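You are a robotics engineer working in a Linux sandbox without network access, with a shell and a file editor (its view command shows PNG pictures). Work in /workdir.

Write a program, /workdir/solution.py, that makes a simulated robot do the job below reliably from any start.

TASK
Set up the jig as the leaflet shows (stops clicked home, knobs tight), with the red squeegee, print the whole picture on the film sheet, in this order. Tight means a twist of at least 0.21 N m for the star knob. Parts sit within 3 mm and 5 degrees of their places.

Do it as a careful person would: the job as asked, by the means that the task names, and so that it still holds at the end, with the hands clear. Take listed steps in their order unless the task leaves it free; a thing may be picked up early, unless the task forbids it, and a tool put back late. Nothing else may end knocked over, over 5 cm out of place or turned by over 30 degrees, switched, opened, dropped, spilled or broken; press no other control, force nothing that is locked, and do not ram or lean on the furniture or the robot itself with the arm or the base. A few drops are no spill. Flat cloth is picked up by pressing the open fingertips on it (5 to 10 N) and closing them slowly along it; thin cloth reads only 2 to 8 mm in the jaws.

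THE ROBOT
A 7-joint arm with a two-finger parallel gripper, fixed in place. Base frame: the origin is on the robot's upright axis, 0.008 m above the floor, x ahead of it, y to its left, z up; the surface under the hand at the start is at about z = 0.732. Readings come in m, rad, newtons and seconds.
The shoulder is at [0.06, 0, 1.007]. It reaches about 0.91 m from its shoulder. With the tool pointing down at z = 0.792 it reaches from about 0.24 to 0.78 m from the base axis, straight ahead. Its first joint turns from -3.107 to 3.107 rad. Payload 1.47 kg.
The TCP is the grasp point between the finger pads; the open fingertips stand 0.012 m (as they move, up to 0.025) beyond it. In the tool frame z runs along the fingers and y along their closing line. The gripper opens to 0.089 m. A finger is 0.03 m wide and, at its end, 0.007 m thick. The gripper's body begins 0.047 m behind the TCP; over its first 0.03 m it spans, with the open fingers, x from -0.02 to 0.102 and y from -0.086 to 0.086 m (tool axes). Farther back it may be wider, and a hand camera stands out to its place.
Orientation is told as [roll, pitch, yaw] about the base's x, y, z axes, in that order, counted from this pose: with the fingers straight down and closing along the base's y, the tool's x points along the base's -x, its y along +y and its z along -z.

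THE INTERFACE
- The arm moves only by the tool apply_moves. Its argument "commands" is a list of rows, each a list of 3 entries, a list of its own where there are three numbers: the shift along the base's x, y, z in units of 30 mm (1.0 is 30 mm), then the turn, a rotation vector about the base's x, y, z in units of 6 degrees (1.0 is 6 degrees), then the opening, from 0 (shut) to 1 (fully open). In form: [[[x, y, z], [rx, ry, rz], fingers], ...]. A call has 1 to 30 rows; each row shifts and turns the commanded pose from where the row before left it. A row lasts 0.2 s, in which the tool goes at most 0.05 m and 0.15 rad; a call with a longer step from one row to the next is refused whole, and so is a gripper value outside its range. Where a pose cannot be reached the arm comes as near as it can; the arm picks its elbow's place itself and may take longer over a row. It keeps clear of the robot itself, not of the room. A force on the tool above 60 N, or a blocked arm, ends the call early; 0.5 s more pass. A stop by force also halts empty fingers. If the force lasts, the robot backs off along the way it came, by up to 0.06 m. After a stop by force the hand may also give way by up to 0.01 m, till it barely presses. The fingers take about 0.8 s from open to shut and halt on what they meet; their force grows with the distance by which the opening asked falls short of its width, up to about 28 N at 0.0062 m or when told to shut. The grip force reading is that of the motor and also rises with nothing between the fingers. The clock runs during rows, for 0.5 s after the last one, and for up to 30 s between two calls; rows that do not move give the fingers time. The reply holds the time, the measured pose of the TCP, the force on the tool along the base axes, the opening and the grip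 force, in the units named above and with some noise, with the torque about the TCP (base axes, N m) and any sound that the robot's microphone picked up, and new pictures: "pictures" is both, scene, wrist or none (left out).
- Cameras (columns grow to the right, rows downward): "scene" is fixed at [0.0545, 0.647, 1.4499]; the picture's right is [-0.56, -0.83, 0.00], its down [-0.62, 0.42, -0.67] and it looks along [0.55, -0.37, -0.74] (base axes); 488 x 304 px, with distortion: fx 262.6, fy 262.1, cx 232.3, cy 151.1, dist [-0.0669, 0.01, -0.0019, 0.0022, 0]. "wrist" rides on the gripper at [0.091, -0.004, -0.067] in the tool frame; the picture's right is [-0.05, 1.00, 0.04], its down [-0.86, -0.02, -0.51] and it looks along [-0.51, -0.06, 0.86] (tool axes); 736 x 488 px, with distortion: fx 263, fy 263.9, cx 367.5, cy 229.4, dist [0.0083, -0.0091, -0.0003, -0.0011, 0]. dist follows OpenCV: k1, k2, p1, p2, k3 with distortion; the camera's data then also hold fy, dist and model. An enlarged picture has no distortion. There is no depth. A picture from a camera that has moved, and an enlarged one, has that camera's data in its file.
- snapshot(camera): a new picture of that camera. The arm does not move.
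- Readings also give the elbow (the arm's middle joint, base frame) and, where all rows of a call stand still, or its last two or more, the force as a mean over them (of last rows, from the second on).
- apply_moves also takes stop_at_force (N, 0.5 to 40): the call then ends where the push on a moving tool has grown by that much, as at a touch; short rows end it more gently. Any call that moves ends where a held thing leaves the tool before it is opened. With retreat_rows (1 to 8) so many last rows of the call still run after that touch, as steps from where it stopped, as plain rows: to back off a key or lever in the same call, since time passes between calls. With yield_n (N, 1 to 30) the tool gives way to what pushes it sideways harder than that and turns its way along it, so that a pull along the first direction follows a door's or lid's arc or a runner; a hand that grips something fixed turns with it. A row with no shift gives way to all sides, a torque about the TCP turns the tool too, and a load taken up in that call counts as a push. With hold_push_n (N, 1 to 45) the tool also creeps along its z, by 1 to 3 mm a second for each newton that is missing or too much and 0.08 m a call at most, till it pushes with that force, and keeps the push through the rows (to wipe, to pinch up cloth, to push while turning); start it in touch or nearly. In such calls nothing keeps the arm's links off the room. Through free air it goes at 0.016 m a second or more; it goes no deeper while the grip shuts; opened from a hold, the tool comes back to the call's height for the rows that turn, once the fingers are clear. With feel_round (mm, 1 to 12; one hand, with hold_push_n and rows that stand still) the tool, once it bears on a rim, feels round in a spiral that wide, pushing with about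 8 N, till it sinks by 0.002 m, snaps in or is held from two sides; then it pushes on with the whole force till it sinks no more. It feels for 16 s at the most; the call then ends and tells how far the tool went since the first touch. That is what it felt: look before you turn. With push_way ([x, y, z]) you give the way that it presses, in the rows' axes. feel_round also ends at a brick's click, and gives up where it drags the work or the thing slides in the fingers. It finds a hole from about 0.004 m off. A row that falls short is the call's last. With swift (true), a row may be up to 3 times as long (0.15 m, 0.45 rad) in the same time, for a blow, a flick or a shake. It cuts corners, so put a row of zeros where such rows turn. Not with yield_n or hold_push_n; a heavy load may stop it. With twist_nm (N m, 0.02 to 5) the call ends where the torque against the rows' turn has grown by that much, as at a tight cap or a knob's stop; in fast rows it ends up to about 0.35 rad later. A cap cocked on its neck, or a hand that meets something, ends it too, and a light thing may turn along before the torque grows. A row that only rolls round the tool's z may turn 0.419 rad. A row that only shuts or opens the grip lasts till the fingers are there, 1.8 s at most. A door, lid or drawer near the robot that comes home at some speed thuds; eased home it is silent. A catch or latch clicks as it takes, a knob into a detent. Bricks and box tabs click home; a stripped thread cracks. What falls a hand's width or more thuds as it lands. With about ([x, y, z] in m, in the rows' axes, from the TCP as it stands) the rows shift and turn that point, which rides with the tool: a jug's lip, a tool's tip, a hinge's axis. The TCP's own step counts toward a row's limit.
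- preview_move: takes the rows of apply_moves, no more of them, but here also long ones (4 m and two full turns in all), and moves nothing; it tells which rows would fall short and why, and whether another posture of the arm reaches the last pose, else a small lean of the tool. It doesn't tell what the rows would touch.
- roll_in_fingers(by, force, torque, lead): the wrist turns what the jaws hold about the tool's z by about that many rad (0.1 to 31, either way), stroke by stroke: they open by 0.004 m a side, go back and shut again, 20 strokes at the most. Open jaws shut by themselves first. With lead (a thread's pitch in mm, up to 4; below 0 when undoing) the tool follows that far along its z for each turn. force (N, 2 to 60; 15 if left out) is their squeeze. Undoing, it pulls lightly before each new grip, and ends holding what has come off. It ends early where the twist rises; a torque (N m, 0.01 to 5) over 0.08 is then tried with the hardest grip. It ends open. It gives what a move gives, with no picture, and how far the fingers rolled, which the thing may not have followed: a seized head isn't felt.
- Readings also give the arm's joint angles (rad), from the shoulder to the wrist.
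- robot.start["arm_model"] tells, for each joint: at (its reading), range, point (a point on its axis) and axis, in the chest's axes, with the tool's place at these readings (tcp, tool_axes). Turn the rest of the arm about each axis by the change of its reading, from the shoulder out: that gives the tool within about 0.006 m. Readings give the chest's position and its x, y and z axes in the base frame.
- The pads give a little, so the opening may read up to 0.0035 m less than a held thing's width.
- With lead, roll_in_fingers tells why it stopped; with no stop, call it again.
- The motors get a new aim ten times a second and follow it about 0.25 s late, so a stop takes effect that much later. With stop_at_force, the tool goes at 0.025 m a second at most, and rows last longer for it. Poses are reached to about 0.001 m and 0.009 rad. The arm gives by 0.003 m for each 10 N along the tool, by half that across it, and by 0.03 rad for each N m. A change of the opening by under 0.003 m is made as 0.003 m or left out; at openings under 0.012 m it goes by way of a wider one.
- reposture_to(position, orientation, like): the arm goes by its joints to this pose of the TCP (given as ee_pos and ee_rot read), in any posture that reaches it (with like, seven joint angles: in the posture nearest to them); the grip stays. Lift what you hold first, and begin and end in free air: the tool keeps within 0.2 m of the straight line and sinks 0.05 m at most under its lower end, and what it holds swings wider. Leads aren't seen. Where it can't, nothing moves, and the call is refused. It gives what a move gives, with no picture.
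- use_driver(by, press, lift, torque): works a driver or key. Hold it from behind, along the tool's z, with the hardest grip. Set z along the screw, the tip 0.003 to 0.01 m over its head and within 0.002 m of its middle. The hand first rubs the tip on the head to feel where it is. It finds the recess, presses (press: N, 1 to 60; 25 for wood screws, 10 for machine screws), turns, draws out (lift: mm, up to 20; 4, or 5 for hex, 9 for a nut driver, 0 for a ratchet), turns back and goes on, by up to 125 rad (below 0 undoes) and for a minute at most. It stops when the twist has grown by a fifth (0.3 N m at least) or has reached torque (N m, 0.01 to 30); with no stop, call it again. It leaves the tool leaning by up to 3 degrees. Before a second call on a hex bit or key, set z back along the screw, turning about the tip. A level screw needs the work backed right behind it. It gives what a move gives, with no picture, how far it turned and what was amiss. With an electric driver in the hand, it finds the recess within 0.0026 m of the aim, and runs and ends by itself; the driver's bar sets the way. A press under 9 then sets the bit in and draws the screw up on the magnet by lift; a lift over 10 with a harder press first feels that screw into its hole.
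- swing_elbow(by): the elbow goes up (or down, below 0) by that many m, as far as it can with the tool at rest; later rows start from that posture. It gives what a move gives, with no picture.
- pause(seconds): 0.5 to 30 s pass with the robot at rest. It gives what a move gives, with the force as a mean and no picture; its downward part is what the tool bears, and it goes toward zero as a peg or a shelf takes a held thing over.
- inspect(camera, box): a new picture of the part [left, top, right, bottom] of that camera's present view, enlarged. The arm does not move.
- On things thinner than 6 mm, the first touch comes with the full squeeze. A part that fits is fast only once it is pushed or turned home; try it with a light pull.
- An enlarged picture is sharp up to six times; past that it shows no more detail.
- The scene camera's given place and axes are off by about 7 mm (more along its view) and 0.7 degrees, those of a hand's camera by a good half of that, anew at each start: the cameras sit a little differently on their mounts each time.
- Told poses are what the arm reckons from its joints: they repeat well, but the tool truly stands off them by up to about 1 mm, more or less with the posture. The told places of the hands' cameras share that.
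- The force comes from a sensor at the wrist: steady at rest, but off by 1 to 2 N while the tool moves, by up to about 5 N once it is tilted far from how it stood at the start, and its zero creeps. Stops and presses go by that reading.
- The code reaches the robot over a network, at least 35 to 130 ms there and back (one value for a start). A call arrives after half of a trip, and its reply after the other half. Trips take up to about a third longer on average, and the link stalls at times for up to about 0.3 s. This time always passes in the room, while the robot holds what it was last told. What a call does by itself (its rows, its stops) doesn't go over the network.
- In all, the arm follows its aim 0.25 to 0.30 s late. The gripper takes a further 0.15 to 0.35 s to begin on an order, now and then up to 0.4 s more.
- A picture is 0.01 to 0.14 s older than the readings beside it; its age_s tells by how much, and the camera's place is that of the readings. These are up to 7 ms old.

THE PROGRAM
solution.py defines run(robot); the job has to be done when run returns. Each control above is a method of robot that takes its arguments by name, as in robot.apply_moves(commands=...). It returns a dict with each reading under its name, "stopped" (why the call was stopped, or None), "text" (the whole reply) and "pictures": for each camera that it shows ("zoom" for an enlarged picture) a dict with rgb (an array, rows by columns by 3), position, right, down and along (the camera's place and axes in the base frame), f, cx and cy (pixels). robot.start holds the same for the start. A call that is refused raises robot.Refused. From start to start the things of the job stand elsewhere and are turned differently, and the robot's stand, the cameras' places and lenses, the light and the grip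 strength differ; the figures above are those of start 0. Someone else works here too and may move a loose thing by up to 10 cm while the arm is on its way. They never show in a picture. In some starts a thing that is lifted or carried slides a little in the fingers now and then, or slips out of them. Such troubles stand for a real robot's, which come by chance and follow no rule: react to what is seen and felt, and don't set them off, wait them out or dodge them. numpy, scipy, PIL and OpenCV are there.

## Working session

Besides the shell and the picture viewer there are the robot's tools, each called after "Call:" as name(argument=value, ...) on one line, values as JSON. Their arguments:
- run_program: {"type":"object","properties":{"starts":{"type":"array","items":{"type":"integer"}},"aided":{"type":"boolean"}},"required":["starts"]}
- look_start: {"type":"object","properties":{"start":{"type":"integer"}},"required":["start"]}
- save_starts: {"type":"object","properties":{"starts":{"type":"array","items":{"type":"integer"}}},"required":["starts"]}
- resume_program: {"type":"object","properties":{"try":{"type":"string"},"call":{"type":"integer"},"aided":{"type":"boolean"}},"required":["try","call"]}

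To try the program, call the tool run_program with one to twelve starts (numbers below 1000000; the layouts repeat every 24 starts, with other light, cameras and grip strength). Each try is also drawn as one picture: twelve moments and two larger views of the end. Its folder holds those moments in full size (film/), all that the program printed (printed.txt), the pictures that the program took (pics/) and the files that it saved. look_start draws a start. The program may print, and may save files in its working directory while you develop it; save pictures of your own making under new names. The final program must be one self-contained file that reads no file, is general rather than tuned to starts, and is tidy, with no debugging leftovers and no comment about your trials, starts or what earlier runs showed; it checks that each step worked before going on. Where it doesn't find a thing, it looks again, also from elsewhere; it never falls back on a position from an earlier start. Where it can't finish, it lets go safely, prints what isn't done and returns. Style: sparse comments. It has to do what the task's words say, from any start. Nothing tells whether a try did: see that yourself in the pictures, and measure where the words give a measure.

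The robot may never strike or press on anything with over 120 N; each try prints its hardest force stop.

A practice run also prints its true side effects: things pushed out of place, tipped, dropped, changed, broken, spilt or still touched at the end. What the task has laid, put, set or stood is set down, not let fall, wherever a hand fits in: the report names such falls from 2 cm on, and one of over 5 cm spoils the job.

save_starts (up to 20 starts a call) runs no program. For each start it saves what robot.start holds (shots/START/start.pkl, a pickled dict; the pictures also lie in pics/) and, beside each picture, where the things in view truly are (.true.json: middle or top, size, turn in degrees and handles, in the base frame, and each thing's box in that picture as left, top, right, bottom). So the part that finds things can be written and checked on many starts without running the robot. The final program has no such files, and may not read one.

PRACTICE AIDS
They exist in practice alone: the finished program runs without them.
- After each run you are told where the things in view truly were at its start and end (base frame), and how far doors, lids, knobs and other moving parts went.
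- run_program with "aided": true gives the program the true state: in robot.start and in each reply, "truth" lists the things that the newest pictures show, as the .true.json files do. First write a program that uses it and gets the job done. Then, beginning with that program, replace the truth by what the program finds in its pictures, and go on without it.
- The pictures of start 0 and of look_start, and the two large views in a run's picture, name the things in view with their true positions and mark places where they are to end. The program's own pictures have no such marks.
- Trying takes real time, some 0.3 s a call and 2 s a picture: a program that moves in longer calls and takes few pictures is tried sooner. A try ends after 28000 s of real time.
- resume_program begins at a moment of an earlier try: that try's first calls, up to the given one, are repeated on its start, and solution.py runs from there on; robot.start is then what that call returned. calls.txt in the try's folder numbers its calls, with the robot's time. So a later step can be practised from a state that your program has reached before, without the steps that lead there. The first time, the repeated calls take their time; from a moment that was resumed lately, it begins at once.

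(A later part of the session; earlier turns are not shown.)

```bash
cd /workdir && cat src/c_view.py src/d_jig.py src/e_shapes.py
```

```text
def box_corners(x, y, z):
    return np.array(list(itertools.product(x, y, z)), float)


def hand_pieces(width):
    """The fingers and their links as convex pieces in the tool frame."""
    tip, h = tip_reach(width), width / 2
    pieces = []
    for s in (-1, 1):
        pieces.append(np.r_[box_corners((-0.015, 0.015), (s * h, s * (h + 0.007)), [tip]),
                            box_corners((-0.016, 0.016), (s * h, s * (h + 0.014)), [tip - 0.042])])
        pieces.append(np.r_[box_corners((-0.016, 0.016), (s * (h + 0.002), s * (h + 0.018)), [tip - 0.038]),
                            box_corners((-0.018, 0.018), (s * (h + 0.002), s * (h + 0.040)), [tip - 0.062]),
                            box_corners((-0.018, 0.018), (s * 0.012, s * 0.055), [-0.095])])
    return pieces


class View:
    """A picture with its camera. The told place of the camera is corrected by `mount`."""

    def __init__(self, picture, mount=None, tool=None, width=OPEN):
        self.rgb = np.asarray(picture["rgb"], np.float32)
        self.size = vec(*self.rgb.shape[1::-1])
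        u, _, vt = np.linalg.svd(np.c_[picture["right"], picture["down"], picture["along"]])
        self.told = Pose(picture["position"], u @ vt)
        self.f = vec(picture["f"], picture.get("fy", picture["f"]))
        self.centre = vec(picture["cx"], picture["cy"])
        self.dist = np.array(picture.get("dist", np.zeros(5)), float)
        self.tool, self.width = tool, width
        self.remount(mount or Pose())

    def remount(self, mount):
        self.pose = self.told * mount
        self.clear = np.ones(self.rgb.shape[:2], np.uint8)
        if self.tool is not None:
            body = box_corners((-0.02, 0.022), (-0.04, 0.04), (-0.045, -0.08))
            for piece in hand_pieces(self.width) + [body]:
                hull = cv2.convexHull(np.round(self.project(self.tool(piece))).astype(np.int32))
                cv2.fillConvexPoly(self.clear, hull, 0)
                cv2.polylines(self.clear, [hull], True, 0, int(self.f[0] * 0.02) + 3)

    def bend(self, xy):
        k1, k2, p1, p2, k3 = self.dist
        x, y = xy[..., 0], xy[..., 1]
        r2 = np.minimum(x * x + y * y, 1.3 * np.sum((self.size / 2 / self.f) ** 2))
        k = 1 + r2 * (k1 + r2 * (k2 + r2 * k3))
        return np.stack([x * k + 2 * p1 * x * y + p2 * (r2 + 2 * x * x),
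                         y * k + p1 * (r2 + 2 * y * y) + 2 * p2 * x * y], -1)

    def project(self, points, pose=None):
        q = (pose or self.pose).local(points)
        xy = q[..., :2] / np.maximum(q[..., 2:], 0.1 * np.abs(q[..., :2]).max(-1, keepdims=True) + 1e-9)
        return self.bend(xy) * self.f + self.centre

    def rays(self, pixels):
        seen = (np.asarray(pixels, float) - self.centre) / self.f
        xy = seen.copy()
        for _ in range(12):
            xy += 0.8 * (seen - self.bend(xy))
        return unit(np.concatenate([xy, np.ones_like(xy[..., :1])], -1) @ self.pose.R.T)

    def on_level(self, pixels, z):
        rays = self.rays(pixels)
        return self.pose.p + rays * ((z - self.pose.p[2]) / np.minimum(rays[..., 2:], -1e-3))

    @staticmethod
    def sample(image, pixels, how=cv2.INTER_LINEAR):
        flat = pixels.reshape(-1, 2).astype(np.float32)
        grid = np.resize(flat, (len(flat) // 512 + 1, 512, 2))
        out = cv2.remap(image, grid, None, how, borderMode=cv2.BORDER_REPLICATE)
        return out.reshape(-1, *image.shape[2:])[:len(flat)].reshape(*pixels.shape[:-1], *image.shape[2:])

    def shows(self, pixels, margin=2):
        inside = np.all((pixels >= margin) & (pixels <= self.size - 1 - margin), -1)
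        return inside & (self.sample(self.clear, pixels, cv2.INTER_NEAREST) > 0)

    def plan(self, frame, xs, ys, image=None):
        """The picture laid flat on the frame's xy plane, indexed [x, y], and where it is valid."""
        x, y = np.meshgrid(xs, ys, indexing="ij")
        pixels = self.project(frame(np.stack([x, y, 0 * x], -1)))
        return self.sample(self.rgb if image is None else image, pixels), self.shows(pixels)

    def find_edges(self, image, pixels, normals, reach):
        """Along each normal, the place within reach where the image drops most steeply, and by how much."""
        step = max(0.5, reach / 40)
        offsets = np.arange(-int(reach / step) - 4, int(reach / step) + 5) * step
        spots = pixels[:, None] + normals[:, None] * offsets[:, None]
        slope = -ndimage.gaussian_filter1d(self.sample(image, spots), 1.6, axis=1, order=1, mode="nearest") / step
        best = 3 + slope[:, 3:-3].argmax(1)
        a, b, c = (slope[np.arange(len(best)), best + k] for k in (-1, 0, 1))
        shift = offsets[best] + step * np.clip(0.5 * (a - c) / np.minimum(a - 2 * b + c, -1e-9), -1, 1)
        found = pixels + normals * shift[:, None]
        good = self.shows(pixels) & self.shows(found, 4) & (b >= a) & (b >= c)
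        return found, np.where(good, b, 0.0)

    def edge_normals(self, points, tangents, outward):
        pixels = self.project(points)
        along = unit(self.project(points + 1e-4 * tangents) - pixels)
        normals = np.c_[along[:, 1], -along[:, 0]]
        return pixels, normals * np.sign(np.sum(normals * (self.project(points + 1e-4 * outward) - pixels), 1))[:, None]


def rectangle_edges(x, y, z, gap=0.004, trim=0.005):
    """Points along a level rectangle's sides, with their tangents and outward directions."""
    corners = np.array([(x[0], y[0], z), (x[1], y[0], z), (x[1], y[1], z), (x[0], y[1], z)], float)
    rows = []
    for a, b in zip(corners, np.roll(corners, -1, 0)):
        t = unit(b - a)
        for s in np.linspace(trim, norm(b - a) - trim, max(3, int(norm(b - a) / gap))):
            rows.append((a + s * t, t, np.cross(t, UP)))
    return np.array(rows)


def robust_fit(misses, x, scale, priors=0):
    """Least squares that heeds outliers little; the last few residuals are priors and keep their weight."""
    for widen in (6, 2, 1):
        weight = 1 / np.hypot(1, misses(x) / (scale * widen))
        weight[len(weight) - priors:] = 1
        x = least_squares(lambda v: misses(v) * weight, x, x_scale="jac", max_nfev=4).x
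    return x
# The jig's frame: origin on the plate midway between the strips, x toward the end with two pins.
PLATE = (-0.155, 0.168), (-0.160, 0.160)
PLATE_HEIGHT = 0.018
FILM = (-0.118, 0.102), (-0.085, 0.085)
STRIPS = [((-0.140, 0.140), (y - 0.009, y + 0.009)) for y in (-0.104, 0.104)]
STRIP_HEIGHT = 0.003
PINS = [vec(0.153, 0.060, 0), vec(0.153, -0.060, 0), vec(0, 0.123, 0)]
PIN_HEIGHT = 0.014
STUDS = [vec(x, y, 0) for y in (0.127, -0.127) for x in (0.085, -0.085)]
STUD_HEIGHT = 0.050


def within(x, y, box, grow=0.0):
    (x0, x1), (y0, y1) = box
    return (x > x0 - grow) & (x < x1 + grow) & (y > y0 - grow) & (y < y1 + grow)


def best_match(plan, xs, ys, paint, radius, yaws):
    """Where the pattern paint(x, y) suits the plan best, as (score, x, y, yaw)."""
    cell = xs[1] - xs[0]
    n = int(radius / cell)
    x, y = np.meshgrid(*[np.arange(-n, n + 1) * cell] * 2, indexing="ij")
    best = (-np.inf,)
    for yaw in yaws:
        c, s = np.cos(yaw), np.sin(yaw)
        pattern = paint(c * x + s * y, c * y - s * x).astype(np.float32)
        score = cv2.filter2D(plan.astype(np.float32), -1, pattern, borderType=cv2.BORDER_CONSTANT)
        i, j = np.unravel_index(score.argmax(), score.shape)
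        best = max(best, (score[i, j] / np.sum(pattern ** 2), xs[i], ys[j], yaw))
    return best


def spot_jig(view, z):
    """A first guess of the jig's pose from the bright sheet and strips on the dark plate, and its score."""
    def detail(image, valid):
        weight = valid.astype(np.float32)
        mean = cv2.GaussianBlur(image * weight, (0, 0), 5) / (cv2.GaussianBlur(weight, (0, 0), 5) + 1e-6)
        return np.clip(cv2.GaussianBlur((image - mean) * weight, (0, 0), 1), -0.3, 0.3)

    def paint(x, y):
        shade = 1.2 * within(x, y, FILM) + 0.7 * (sum(within(x, y, s) for s in STRIPS) - 1 * within(x, y, PLATE))
        return detail(shade.astype(np.float32), x < 9) * within(x, y, PLATE, 0.015)

    xs, ys = np.arange(-0.2, 0.9, 0.005), np.arange(-0.8, 0.8, 0.005)
    plan, valid = view.plan(Pose([0, 0, z]), xs, ys, np.log(view.rgb.mean(2) + 5))
    score, x, y, yaw = best_match(detail(plan, valid), xs, ys, paint, 0.26, np.radians(np.arange(0, 360, 3)))
    return score, Pose([x, y, z], rz(yaw))


def jig_edges(eye):
    """Edges from bright to dark that show from the eye's place in the jig's frame."""
    rim = rectangle_edges(*PLATE, 0, 0.006)
    rim = rim[np.sum((eye - rim[:, 0]) * rim[:, 2], 1) < -0.01] * vec(1, 1, -1)[:, None]
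    strips = [rectangle_edges(*s, STRIP_HEIGHT, 0.003, 0.004) for s in STRIPS]
    film = rectangle_edges(*FILM, 0.0013)
    edges = np.concatenate([film, rim] + strips)
    return edges, np.arange(len(edges)) < len(film)


def fit_jig(views, jig, mount, reaches=(14, 5, 2, 2), free_mount=True):
    """Fits the jig's pose, and the camera's place on the hand, to the edges. Also gives the share that fits."""
    def unpack(x):
        return Pose(jig.p + x[:3], turn(x[3:6]) @ jig.R), mount * Pose(x[6:9], turn(x[9:12]))

    def misses(x):
        place, correction = unpack(x)
        sheet = Pose([x[12], x[13], 0], rz(x[14]))
        out = []
        for view, points, on_film, found, normals in seen:
            points = np.where(on_film[:, None], sheet(points), points)
            pixels = view.project(place(points), view.told * correction)
            out.append(np.sum((pixels - found) * normals, 1) + np.where(on_film, x[15], x[16]))
        return np.concatenate(out + [0.3 * x / spread])

    spread = np.r_[[1] * 3, 0.0005, 0.0005, 1, [0.004 if free_mount else 1e-6] * 6, [0.001] * 3, 0.3, 0.3]
    x = np.zeros(len(spread))
    for reach in reaches:
        place, correction = unpack(x)
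        seen, sought = [], 0
        for view in views:
            view.remount(correction)
            edges, on_film = jig_edges(place.local(view.pose.p))
            pixels, normals = view.edge_normals(place(edges[:, 0]), edges[:, 1] @ place.R.T, edges[:, 2] @ place.R.T)
            found, strength = view.find_edges(view.rgb.mean(2), pixels, normals, reach)
            good = strength > 5
            sought += view.shows(pixels).sum()
            seen.append((view, edges[good, 0], on_film[good], found[good], normals[good]))
        x = robust_fit(misses, x, 0.1 * reach + 0.1, len(x))
    place, correction = unpack(x)
    for view in views:
        view.remount(correction)
    return place, correction, np.sum(np.abs(misses(x)[:-len(x)]) < 1.0) / max(sought, 200)
def rings(*profile, sides=40):
    angles = np.arange(sides) * 2 * np.pi / sides
    return np.array([(r * np.cos(a), r * np.sin(a), z) for r, z in profile for a in angles]) * MM


def knob_pieces():
    angles = np.radians(np.arange(-18, 19, 4.5))
    lobe = np.array([(14.3 + 2.0 * np.cos(6 * a)) * level(a) for a in angles] + [vec(8, 7.5, 0), vec(8, -7.5, 0)]) * MM
    lobe = np.r_[lobe - 1.0 * MM * UP, lobe + 12.5 * MM * UP]
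    return [rings((8, -13), (8, 0)), rings((12.3, -1), (12.3, 12.5))] + [lobe @ rz(k * np.pi / 3) for k in range(6)]


def centred(x, y, z):
    return (-x / 2, x / 2), (-y / 2, y / 2), (-z / 2, z / 2)


# Each thing in its own frame: round ones about z, a stop's hole toward -z, the screen's ink toward +x.
ROUND = {"stop": (0.008, 0.021), "spacer": (0.009, 0.027), "knob": (0.0165, 0.026)}
BOXES = {
    "bar": [centred(0.220, 0.040, 0.009)],
    "screen": [((-0.145, 0.145), (y - 0.0125, y + 0.0125), (-0.0125, 0.0125)) for y in (-0.1025, 0.1025)]
    + [((x - 0.0125, x + 0.0125), (-0.115, 0.115), (-0.0125, 0.0125)) for x in (-0.1325, 0.1325)]
    + [((-0.125, 0.125), (-0.095, 0.095), (-0.0125, -0.012))],
    "squeegee": [((-0.011, 0.011), (-0.075, 0.075), (-0.025, 0.049))],
    "holder": [((-0.024, 0.024), (-0.086, 0.086), (0, 0.009))]
    + [((-0.024, 0.024), (y - 0.014, y + 0.014), (0, 0.058)) for y in (-0.072, 0.072)],
    "leaflet": [((-0.004, 0.29), (-0.199, 0.199), (-0.06, 0.003))],
    "wall": [((0.45, 0.6), (-1, 1), (0, 1)), ((0.37, 0.6), (0.25, 1), (0, 0.09))],
    "column": [((-0.065, 0.065), (-0.065, 0.065), (-0.4, 0.05))],
    "jig": [PLATE + ((-PLATE_HEIGHT, 0),)] + [strip + ((0, STRIP_HEIGHT),) for strip in STRIPS]
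    + [((p[0] - 0.003, p[0] + 0.003), (p[1] - 0.003, p[1] + 0.003), (0, h))
       for places, h in ((PINS, PIN_HEIGHT), (STUDS, STUD_HEIGHT)) for p in places],
}
PIECES = {"stop": [rings((8, -10.5), (8, 9.2), (7, 10.5))], "spacer": [rings((9, -13.5), (9, 13.5))],
          "knob": knob_pieces(), **{kind: [box_corners(*b) for b in boxes] for kind, boxes in BOXES.items()}}
MESH = (-0.120, 0.095), (-0.090, 0.090)
ON_SIDE = turn([0, np.pi / 2, 0])


class Thing:
    def __init__(self, kind, pose, quality=1.0, size=1.0):
        self.kind, self.pose, self.quality = kind, pose, quality
        self.boxes = size * np.array(BOXES.get(kind, []))
        self.pieces = [size * piece for piece in PIECES[kind]]
        self.corners = np.concatenate(self.pieces)
        self.fixed = kind in ("jig", "holder", "leaflet", "wall", "column")
        self.way_known = False
        self.failures = 0

    @property
    def lying(self):
        return self.kind in ROUND and abs(self.pose.R[2, 2]) < 0.7

    @property
    def upside_down(self):
        return self.kind in ("stop", "knob") and self.pose.R[2, 2] < -0.7

    def distance(self, points):
        """How far the points are from the thing; below zero within it."""
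        q = self.pose.local(points)
        if self.kind in ROUND:
            radius, height = ROUND[self.kind]
            gaps = [np.c_[np.hypot(q[:, 0], q[:, 1]) - radius, np.abs(q[:, 2]) - height / 2]]
        else:
            gaps = [np.maximum(np.min(box, 1) - q, q - np.max(box, 1)) for box in self.boxes]
        return np.min([np.linalg.norm(np.maximum(g, 0), axis=1) + np.minimum(g.max(1), 0) for g in gaps], 0)

    def points(self):
        if self.kind in ROUND:
            radius, height = np.array(ROUND[self.kind]) / MM
            return rings(*[(radius, z) for z in np.linspace(-height / 2, height / 2, 5)], sides=16)
        return np.concatenate([skin((x, y, z[0]), (x, y, z[1]), 0.012) for x, y, z in self.boxes])

    def hulls(self, view):
        for piece in self.pieces:
            if view.pose.local(self.pose(piece))[:, 2].max() > 0:
                pixels = view.project(self.pose(piece))
                order = cv2.convexHull(pixels.astype(np.float32), returnPoints=False)[:, 0]
                yield piece[order], pixels[order]

    def mask(self, view, grow=0.0):
        mask = np.zeros(view.rgb.shape[:2], np.uint8)
        rim = int(min(2 * grow * view.f[0] / max(view.pose.local(self.pose.p)[2], 0.1), 200))
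        for _, pixels in self.hulls(view):
            hull = np.round(pixels).astype(np.int32)
            cv2.fillConvexPoly(mask, hull, 1)
            if rim:
                cv2.polylines(mask, [hull], True, 1, rim)
        return mask > 0

    def outline(self, view, count=120):
        """Points of the thing, in its own frame, that lie on its outline in the view, with the normals there."""
        hulls = list(self.hulls(view))
        if not hulls:
            return np.zeros((0, 3)), np.zeros((0, 2))
        sides = [np.roll(pixels, -1, 0) - pixels for _, pixels in hulls]
        normals = [unit(np.c_[side[:, 1], -side[:, 0]]) for side in sides]
        all_points, all_normals = [], []
        for k, (corners, _) in enumerate(hulls):
            ends = np.r_[0, np.cumsum(np.linalg.norm(sides[k], axis=1))]
            at = np.interp(np.linspace(0, ends[-1], count, endpoint=False), ends, np.arange(len(ends)))
            i, share = at.astype(int) % len(corners), at[:, None] % 1
            points = corners[i] * (1 - share) + np.roll(corners, -1, 0)[i] * share
            pixels = view.project(self.pose(points)) + 0.3 * normals[k][i]
            free = np.ones(count, bool)
            for (_, other), n in zip(hulls, normals):
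                free &= (pixels @ n.T - np.sum(other * n, 1)).max(1) > 0
            all_points.append(points[free])
            all_normals.append(normals[k][i][free])
        return np.concatenate(all_points), np.concatenate(all_normals)
```

```bash
cd /workdir && cat src/f_see.py src/g_bench.py
```

```text
def ramp(x, low, high):
    return np.clip((x - low) / (high - low), 0, 1).astype(np.float32)


def shade(view, kind):
    """How much each pixel has the colour of this kind of thing, judged against the table's colour."""
    tone = np.log((cv2.GaussianBlur(view.rgb, (0, 0), 0.5 + view.f[0] / 2000) + 4) / (view.table + 4))
    red, yellow = tone[..., 0] - tone[..., 1], tone[..., 1] - tone[..., 2]
    if kind == "stop":
        return ramp(red - 0.7 * np.maximum(yellow, 0), 0.12, 0.55)
    if kind == "squeegee":
        return ramp(red - 0.7 * np.maximum(yellow, 0), 0.1, 0.42)
    if kind == "spacer":
        return ramp(yellow - 0.8 * np.maximum(red - 0.25, 0), 0.12, 0.55)
    if kind == "bar":
        return ramp(np.minimum(-yellow - 0.3 * red, -1.3 * yellow), 0.15, 0.55)
    if kind == "screen":
        return ramp(-red - 0.4 * np.maximum(yellow, 0), -0.2, 0.3)
    light = tone.max(2).astype(np.float32)
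    small = cv2.resize(light, None, fx=0.125, fy=0.125, interpolation=cv2.INTER_AREA)
    around = cv2.morphologyEx(small, cv2.MORPH_CLOSE, np.ones([int(view.f[0] / 24) | 1] * 2))
    around = np.clip(cv2.resize(cv2.GaussianBlur(around, (0, 0), 2), light.shape[::-1]), -0.35, 0.2)
    return ramp(around - light - np.clip(yellow, -0.15, 0.3) - 2 * np.maximum(np.abs(red) - 0.12, 0), 0.3, 0.8)


def flat_move(pose, x):
    return Pose(pose.p + vec(x[0], x[1], 0), rz(x[2]) @ pose.R)


def slide(hold, x):
    """A pose in the tool frame, slid and turned between the pads."""
    return Pose([x[0], 0, x[1]], turn([0, x[2], 0])) * hold


def fit_outline(view, image, valid, thing, reaches, move=flat_move, spread=(1, 1, 3)):
    """Moves the thing till its outline lies on the image's edges. Returns the share of the outline that does."""
    def misses(x):
        pixels = view.project(move(start, x)(points[good]))
        return np.r_[np.sum((pixels - found[good]) * normals[good], 1), x / spread]

    if move is flat_move and thing.kind in ("stop", "spacer") and not thing.lying:
        spread = (1, 1, 1e-6)
    start, x = thing.pose, np.zeros(len(spread))
    scale = view.f[0] / max(view.pose.local(start.p)[2], 0.03)
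    for reach in reaches:
        points, normals = thing.outline(view)
        if len(points) < 20:
            return 0.0
        pixels = view.project(thing.pose(points))
        span = max(2.0, reach * scale)
        found, strength = view.find_edges(image, pixels, normals, span)
        shown = view.shows(pixels) & (view.sample(valid.view(np.uint8), pixels, cv2.INTER_NEAREST) > 0)
        good = shown & (strength * max(0.5, span / 40) > 0.02)
        if good.sum() < 15:
            return 0.0
        x = robust_fit(misses, x, 0.3 + 0.12 * span, len(x))
        thing.pose = move(start, x)
    return np.sum(np.abs(misses(x)[:-len(x)]) < max(1.0, 0.6 * MM * scale)) / max(shown.sum(), 0.3 * len(shown))


def fit_mesh(view, image, screen, reaches, move=flat_move, spread=(1, 1, 3)):
    """Fits the screen to the border of its teal area, which the walls hide in part. Returns the share that fits."""
    def misses(x):
        pixels = view.project(move(start, x)(edges[good, 0]))
        return np.r_[np.sum((pixels - found[good]) * normals[good], 1) + x[-1], x / (*spread, 1)]

    start, x = screen.pose, np.zeros(len(spread) + 1)
    opening = centred(0.24, 0.18, 0)[:2]
    scale = view.f[0] / norm(view.pose.p - start.p)
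    for reach in reaches:
        eye, parts = screen.pose.local(view.pose.p), []
        for own, other, z in ((MESH, opening, -0.012), (opening, MESH, 0.0125)):
            edges = rectangle_edges(*own, z)
            through = eye + (edges[:, 0] - eye) * (eye[2] + z) / (eye[2] - z)
            parts.append(edges[within(through[:, 0], through[:, 1], other)])
        edges, R = np.concatenate(parts), screen.pose.R
        pixels, normals = view.edge_normals(screen.pose(edges[:, 0]), edges[:, 1] @ R.T, edges[:, 2] @ R.T)
        span = max(2.0, reach * scale)
        found, strength = view.find_edges(image, pixels, normals, span)
        good = strength > 0.04
        if good.sum() < 25:
            return 0.0
        x = robust_fit(misses, x, 0.2 + 0.1 * span, len(x))
        screen.pose = move(start, x)
    return np.sum(np.abs(misses(x)[:-len(x)]) < max(1.0, MM * scale)) / max(view.shows(pixels).sum(), 0.6 * len(pixels))


def cover(view, image, valid, thing):
    """The share of the thing that is in plain view, and how much of that has its colour."""
    mask = thing.mask(view)
    whole = view.shows(view.project(thing.pose(thing.corners))).mean()
    shown = mask & valid
    return min(whole, shown.sum() / max(mask.sum(), 1)), float(image[shown].mean()) if shown.any() else 0.0


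def rests(kind, yaw):
    """The ways a round part may lie, as its axes and the height of its middle."""
    radius, height = ROUND[kind]
    if kind != "knob":
        return [(np.eye(3), height / 2)] + [(rz(yaw + k * np.pi / 3) @ ON_SIDE, radius) for k in range(3)]
    ways = [(rz(k * np.pi / 9) @ flip, height / 2) for flip in (np.eye(3), TOOL_DOWN) for k in range(3)]
    return ways + [(rz(yaw + k * np.pi / 4) @ ON_SIDE @ rz(np.pi / 6), 0.0145) for k in range(8)]


def fit_round(view, image, valid, kind, pixel, ground):
    """The round part that best explains the patch of colour at this pixel."""
    def rate(thing):
        edges = fit_outline(view, image, valid, thing, (0.005, 0.002, 0.001))
        shown, colour = cover(view, image, valid, thing)
        usual = thing.lying if kind == "stop" else thing.pose.R[2, 2] > 0.9
        thing.quality = edges * min(1, colour / 0.75) * min(1, shown / 0.7) * (1 if usual else 0.88)

    best = None
    for axes, height in sorted(rests(kind, 0), key=lambda way: (way[0][2, 2] > 0.9) == (kind == "stop")):
        thing = Thing(kind, Pose(view.on_level(pixel, ground + height), axes))
        rate(thing)
        best = max(best or thing, thing, key=lambda t: t.quality)
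        if best.quality > 0.88:
            break
    return best


def patches(plan, cell, radius):
    """Middles of the separate patches in a plan that are about as wide as a part of this radius."""
    solid = ndimage.binary_fill_holes(plan > 0.5).astype(np.uint8)
    depth = cv2.GaussianBlur(cv2.distanceTransform(solid, cv2.DIST_L2, 5), (0, 0), 0.3 * radius / cell) * cell
    peaks = (depth == ndimage.maximum_filter(depth, int(2.4 * radius / cell))) & (depth > 0.45 * radius)
    inner, outer = (cv2.GaussianBlur(plan.astype(np.float32), (0, 0), k * radius / cell) for k in (0.4, 1.5))
    return np.argwhere(peaks & (depth < 1.25 * radius) & (inner - outer > 0.25))
PARTS = {"screen": 1, "bar": 2, "stop": 3, "spacer": 4, "knob": 4}
BENCH = (-0.215, 0.46), (-0.74, 0.70)


class Bench:
    """What is known to be on the table."""

    def __init__(self, jig, shoulder):
        self.top = jig.raised(-PLATE_HEIGHT)
        self.things = [Thing("jig", jig), Thing("wall", self.top), Thing("column", Pose(shoulder))]
        self.colours = {}

    def all(self, *kinds):
        return [t for t in self.things if t.kind in kinds]

    def loose(self, kind):
        return [t for t in self.all(kind) if not t.fixed]

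    def forget(self, *things):
        self.things = [t for t in self.things if t not in things]

    def ground(self, point, but=None):
        """The height of whatever a small part at this place would rest on."""
        z = self.top.p[2]
        for thing in self.all("jig", "screen", "bar"):
            x, y, _ = thing.pose.local(point)
            for box in BOXES[thing.kind]:
                if thing is not but and np.ptp(box[0]) > 0.01 and within(x, y, box[:2]):
                    z = max(z, thing.pose.p[2] + box[2][1])
        return z

    def bears(self, points):
        x, y, _ = self.top.local(points).T
        return within(x, y, BENCH, -0.05).all()

    def gap(self, points, room, skip=(), most=0.03):
        """The least distance from the points to the things, less the room that each point asks for."""
        for thing in self.things:
            if thing not in skip:
                corners = thing.pose(thing.corners)
                outside = np.maximum(corners.min(0) - points, points - corners.max(0)).max(1)
                near = outside - room < most
                if near.any():
                    most = min(most, np.min(thing.distance(points[near]) - room[near]))
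        return most

    def plain(self, view, kinds, grow=0.004):
        """The pixels that neither the hand nor things of these kinds take up."""
        valid = view.clear > 0
        for thing in self.all(*kinds):
            valid &= ~thing.mask(view, grow)
        return valid

    def open_to(self, view, kind):
        """The pixels where nothing stands that has a colour like this kind's."""
        alike = ("squeegee", "holder") if kind in ("stop", "knob") else ()
        return self.plain(view, ("leaflet", *alike), 0.001)

    def in_sight(self, view, thing):
        ray = thing.pose.p + np.arange(0, 0.15, 0.004)[:, None] * unit(view.pose.p - thing.pose.p)
        return all(t.distance(ray).min() > 0 for t in self.all("squeegee", "holder", "screen", "jig") if t is not thing)

    def balance(self, view):
        """Gives the view the table's colour, from itself or else from the last such picture that showed it."""
        pixels = np.stack(np.meshgrid(*[np.arange(4, n, 8) for n in view.size.astype(int)]), -1).reshape(-1, 2)
        x, y, _ = self.top.local(view.on_level(pixels, self.top.p[2])).T
        bare = self.plain(view, set(PIECES) - {"wall", "column"})[pixels[:, 1], pixels[:, 0]] & within(x, y, BENCH, -0.06)
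        enlarged = not view.dist.any()
        if bare.sum() > 300:
            self.colours[enlarged] = np.median(view.rgb[pixels[bare, 1], pixels[bare, 0]], 0)
        view.table = self.colours.get(enlarged, self.colours.get(False, np.median(view.rgb, (0, 1))))
        return view

    def plan(self, view, image, height, cell):
        xs, ys = (np.arange(*span, cell) for span in BENCH)
        plan, valid = view.plan(self.top.raised(height), xs, ys, image)
        eye = self.top.local(view.pose.p)
        steep = np.hypot(xs[:, None] - eye[0], ys - eye[1]) < 1.3 * (eye[2] - height)
        return plan * (valid & steep), xs, ys

    def find_leaflet(self, view):
        """Its eight drawings on white give its place."""
        u, v = (grid.ravel() for grid in np.meshgrid(np.arange(0.008, 0.28, 0.014), np.arange(-0.19, 0.195, 0.014)))
        darkness = {0.056: (1, 0.8, 0.35, 0.45), 0.178: (0.3, 0.45, 0.45, 1)}
        pattern = -sum(dark * within(u - row, v - column, centred(0.056, 0.072, 0)[:2])
                       for row in darkness for column, dark in zip((-0.142, -0.047, 0.047, 0.142), darkness[row]))
        pattern[within(u, v, ((0.017, 0.103), (-0.185, -0.1)))] = -1
        light = cv2.GaussianBlur(view.rgb.mean(2), (0, 0), view.f[0] / 80)
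        slope = turn([0, -np.pi / 3, 0])

        def scores(spots, yaw, size):
            pixels = view.project(self.top(spots[:, None] + size * np.c_[u, v, 0 * u] @ (rz(yaw) @ slope).T))
            shown = view.shows(pixels) + 1e-6
            a, b = (shown * (t - np.sum(t * shown, 1, keepdims=True) / shown.sum(1, keepdims=True))
                    for t in (view.sample(light, pixels), pattern))
            return np.sum(unit(a) * unit(b), 1) * np.minimum(shown.mean(1) / 0.7, 1)

        def misfit(x):
            return (x[3] - 1.07) ** 2 - scores(vec([x[0], x[1], 0]), *x[2:])[0]

        spots = np.array(list(itertools.product(np.arange(0.2, 0.42, 0.012), np.arange(-0.25, 0.25, 0.012), [0])))
        guesses = [np.r_[spots[scores(spots, yaw, size).argmax(), :2], yaw, size]
                   for yaw in np.arange(-0.35, 0.36, 0.07) for size in (1.0, 1.07, 1.14)]
        fit = min((minimize(misfit, x, method="Nelder-Mead") for x in sorted(guesses, key=misfit)[:3]), key=lambda r: r.fun)
        log('leaflet', fit.x, fit.fun)
        if fit.fun < -0.55:
            self.forget(*self.all("leaflet"))
            self.things.append(Thing("leaflet", self.top * Pose([*fit.x[:2], 0], rz(fit.x[2]) @ slope), size=fit.x[3]))

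    def spot_screen(self, view, image):
        """The teal mesh gives its place but for a half turn; the frame reaches farther beyond it at the ink's end."""
        def paint(x, y):
            return 1.5 * within(x + middle, y, MESH) - 0.5 * within(x + middle, y, MESH, 0.02)

        def tone(pose, xs, ys, z):
            plan, valid = view.plan(pose.raised(z), np.linspace(*xs, 20), np.linspace(*ys, 20))
            return np.log(np.median(plan[valid], 0) + 4) if valid.mean() > 0.25 else np.full(3, np.nan)

        def doubt(pose):
            wood = np.nanmean([tone(pose, (-0.1, 0.1), (s * 0.096, s * 0.11), 0.0125) for s in (-1, 1)], 0)
            off = tone(pose, (0.128, 0.14), (-0.1, 0.1), 0.0125) - wood
            return 0.25 * abs(off.mean()) + norm(np.diff(off))

        middle = np.mean(MESH[0])
        plan, xs, ys = self.plan(view, (ramp(image, 0.55, 0.85) - 0.3) * self.plain(view, ("bar", "leaflet")), 0.01, 0.005)
        score, x, y, yaw = best_match(plan, xs, ys, paint, 0.175, np.radians(np.arange(0, 180, 3)))
        if score < 0.2:
            return
        fits = []
        for flip in (0, np.pi):
            pose = self.top * Pose([x, y, 0.0125], rz(yaw + flip)) * Pose([-middle, 0, 0])
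            if within(x, y, PLATE):
                pose = pose.raised(PLATE_HEIGHT + STRIP_HEIGHT)
            fits.append(Thing("screen", pose))
            fits[-1].quality = fit_mesh(view, image, fits[-1], (0.02, 0.008, 0.003, 0.002))
        doubts = [doubt(fit.pose) for fit in fits]
        screen = fits[int(doubts[1] < doubts[0])]
        screen.way_known = abs(doubts[0] - doubts[1]) > 0.05
        log('screen', score, doubts, [f.quality for f in fits])
        yield screen

    def find_squeegee(self, views):
        """Only its top shows red at that height from every side."""
        def paint(x, y):
            top = BOXES["squeegee"][0][:2]
            return 1.4 * within(x, y, top) - 0.4 * within(x, y, top, 0.012)

        images = [shade(view, "squeegee") for view in views]
        red, seen = 1, 0
        for view, image in zip(views, images):
            plan, xs, ys = self.plan(view, image + 1, 0.1, 0.003)
            red, seen = np.minimum(red, np.where(plan > 0, plan - 1, 1)), seen + (plan > 0)
        score, x, y, yaw = best_match(red * (seen > 1), xs, ys, paint, 0.1, np.radians(np.arange(-90, 90, 2)))
        if score < 0.3:
            return
        fits = [Thing("squeegee", self.top * Pose([x, y, 0.057], rz(yaw))) for _ in views]
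        for view, image, fit in zip(views, images, fits):
            share = fit_outline(view, image, view.clear > 0, fit, (0.008, 0.004, 0.002))
            fit.quality = share * cover(view, image, view.clear > 0, fit)[0]
        best = max(fits, key=lambda fit: fit.quality)
        self.forget(*self.all("squeegee", "holder"))
        self.things += [best, Thing("holder", best.pose.raised(-0.057))]

    def spot_round(self, view, image, valid, kind):
        radius, height = ROUND[kind]
        middle = 0.6 * height
        plan, xs, ys = self.plan(view, image * valid, middle, 0.0015)
        for i, j in patches(plan, 0.0015, radius)[:30]:
            spot = self.top([xs[i], ys[j], middle])
            pixel = view.project(spot)
            if not any(t.fixed and t.mask(view, 0.004)[int(pixel[1]), int(pixel[0])] for t in self.all(kind)):
                grounds = {self.ground(view.on_level(pixel, spot[2] + h)) for h in (0, PLATE_HEIGHT, 0.046)}
                fits = [fit_round(view, image, valid, kind, pixel, ground) for ground in grounds]
                fits = [t for t, ground in zip(fits, grounds) if abs(self.ground(t.pose.p) - ground) < 0.004]
                yield from sorted(fits, key=lambda t: -t.quality)[:1]

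    def spot_bars(self, view, image, valid):
        def paint(x, y):
            return 1.5 * within(x, y, top) - 0.5 * within(x, y, top, 0.006)

        top = BOXES["bar"][0][:2]
        plan, xs, ys = self.plan(view, ((image - 0.5) * valid).astype(np.float32), 0.009, 0.003)
        for thing in self.all("bar"):
            if thing.fixed:
                plan[self.plan(view, thing.mask(view, 0.005).astype(np.float32), 0.009, 0.003)[0] > 0] = 0
        for _ in range(2):
            if (plan > 0).sum() < 300:
                return
            _, x, y, yaw = best_match(plan + 0.6 * np.maximum(plan, 0), xs, ys, paint, 0.125, np.radians(np.arange(0, 180, 3)))
            bar = Thing("bar", self.top * Pose([x, y, 0.0045], rz(yaw)))
            edges = fit_outline(view, image, valid, bar, (0.008, 0.003, 0.002))
            shown, colour = cover(view, image, valid, bar)
            bar.quality = edges * min(1, colour / 0.8) * min(1, shown / 0.8)
            yield bar
            q = (np.stack(np.meshgrid(xs, ys, [0], indexing="ij"), -1)[:, :, 0] - [x, y, 0]) @ rz(yaw)
            plan[within(q[..., 0], q[..., 1], top, 0.003)] = -0.5

    def spot(self, view, image, valid, kind):
        if kind in ROUND:
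            return self.spot_round(view, image, valid, kind)
        return self.spot_bars(view, image, valid) if kind == "bar" else self.spot_screen(view, image)

    def update(self, view):
        """Takes in what the view shows of the loose parts, and drops those that it shows to be gone."""
        for kind, count in PARTS.items():
            if len(self.all(kind)) - len(self.loose(kind)) == count:
                self.forget(*self.loose(kind))
                continue
            image, valid, seen = shade(view, kind), self.open_to(view, kind), []
            for new in [t for t in self.spot(view, image, valid, kind) if t.quality > 0.62 and self.in_sight(view, t)]:
                apart = {"bar": 0.03, "screen": np.inf}.get(kind, 0.014)
                same = [t for t in self.all(kind) if norm((t.pose.p - new.pose.p)[:2]) < apart]
                old = same[0] if same else new
                if not same:
                    self.things.append(new)
                    log('   new', kind, (self.top.local(new.pose.p) * 1000).round(), round(new.quality, 2), new.pose.R[2, 2].round())
                elif not old.fixed and (new.quality > old.quality or new.quality > 0.8 and norm(old.pose.p - new.pose.p) > 0.004):
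                    self.shift(old, new)
                seen.append(old)
            for old in self.loose(kind):
                if old not in seen and self.in_sight(view, old):
                    nearer = [t.mask(view) for t in self.all("squeegee", "holder", *ROUND) if t is not old]
                    shown, colour = cover(view, image, valid & ~np.any(nearer, 0), old)
                    if shown > 0.45 and colour < (0.6 if kind == "bar" else 0.3):
                        log('   gone', kind, (self.top.local(old.pose.p) * 1000).round(), shown, colour)
                        self.forget(old)

    @staticmethod
    def shift(old, new):
        """Gives a known thing its newly measured pose, keeping which way round it is."""
        axis = 0 if old.kind == "bar" else 2
        agree = old.pose.R[:, axis] @ new.pose.R[:, axis]
        old.way_known = new.way_known or old.way_known and abs(agree) > 0.9 and norm(old.pose.p - new.pose.p) < 0.014
        flip = np.diag([-1.0, -1, 1]) if old.kind == "bar" else np.diag([1.0, -1, -1])
        old.pose = Pose(new.pose.p, new.pose.R @ flip) if agree < 0 and old.kind in ("stop", "bar") else new.pose
        old.quality = new.quality
```

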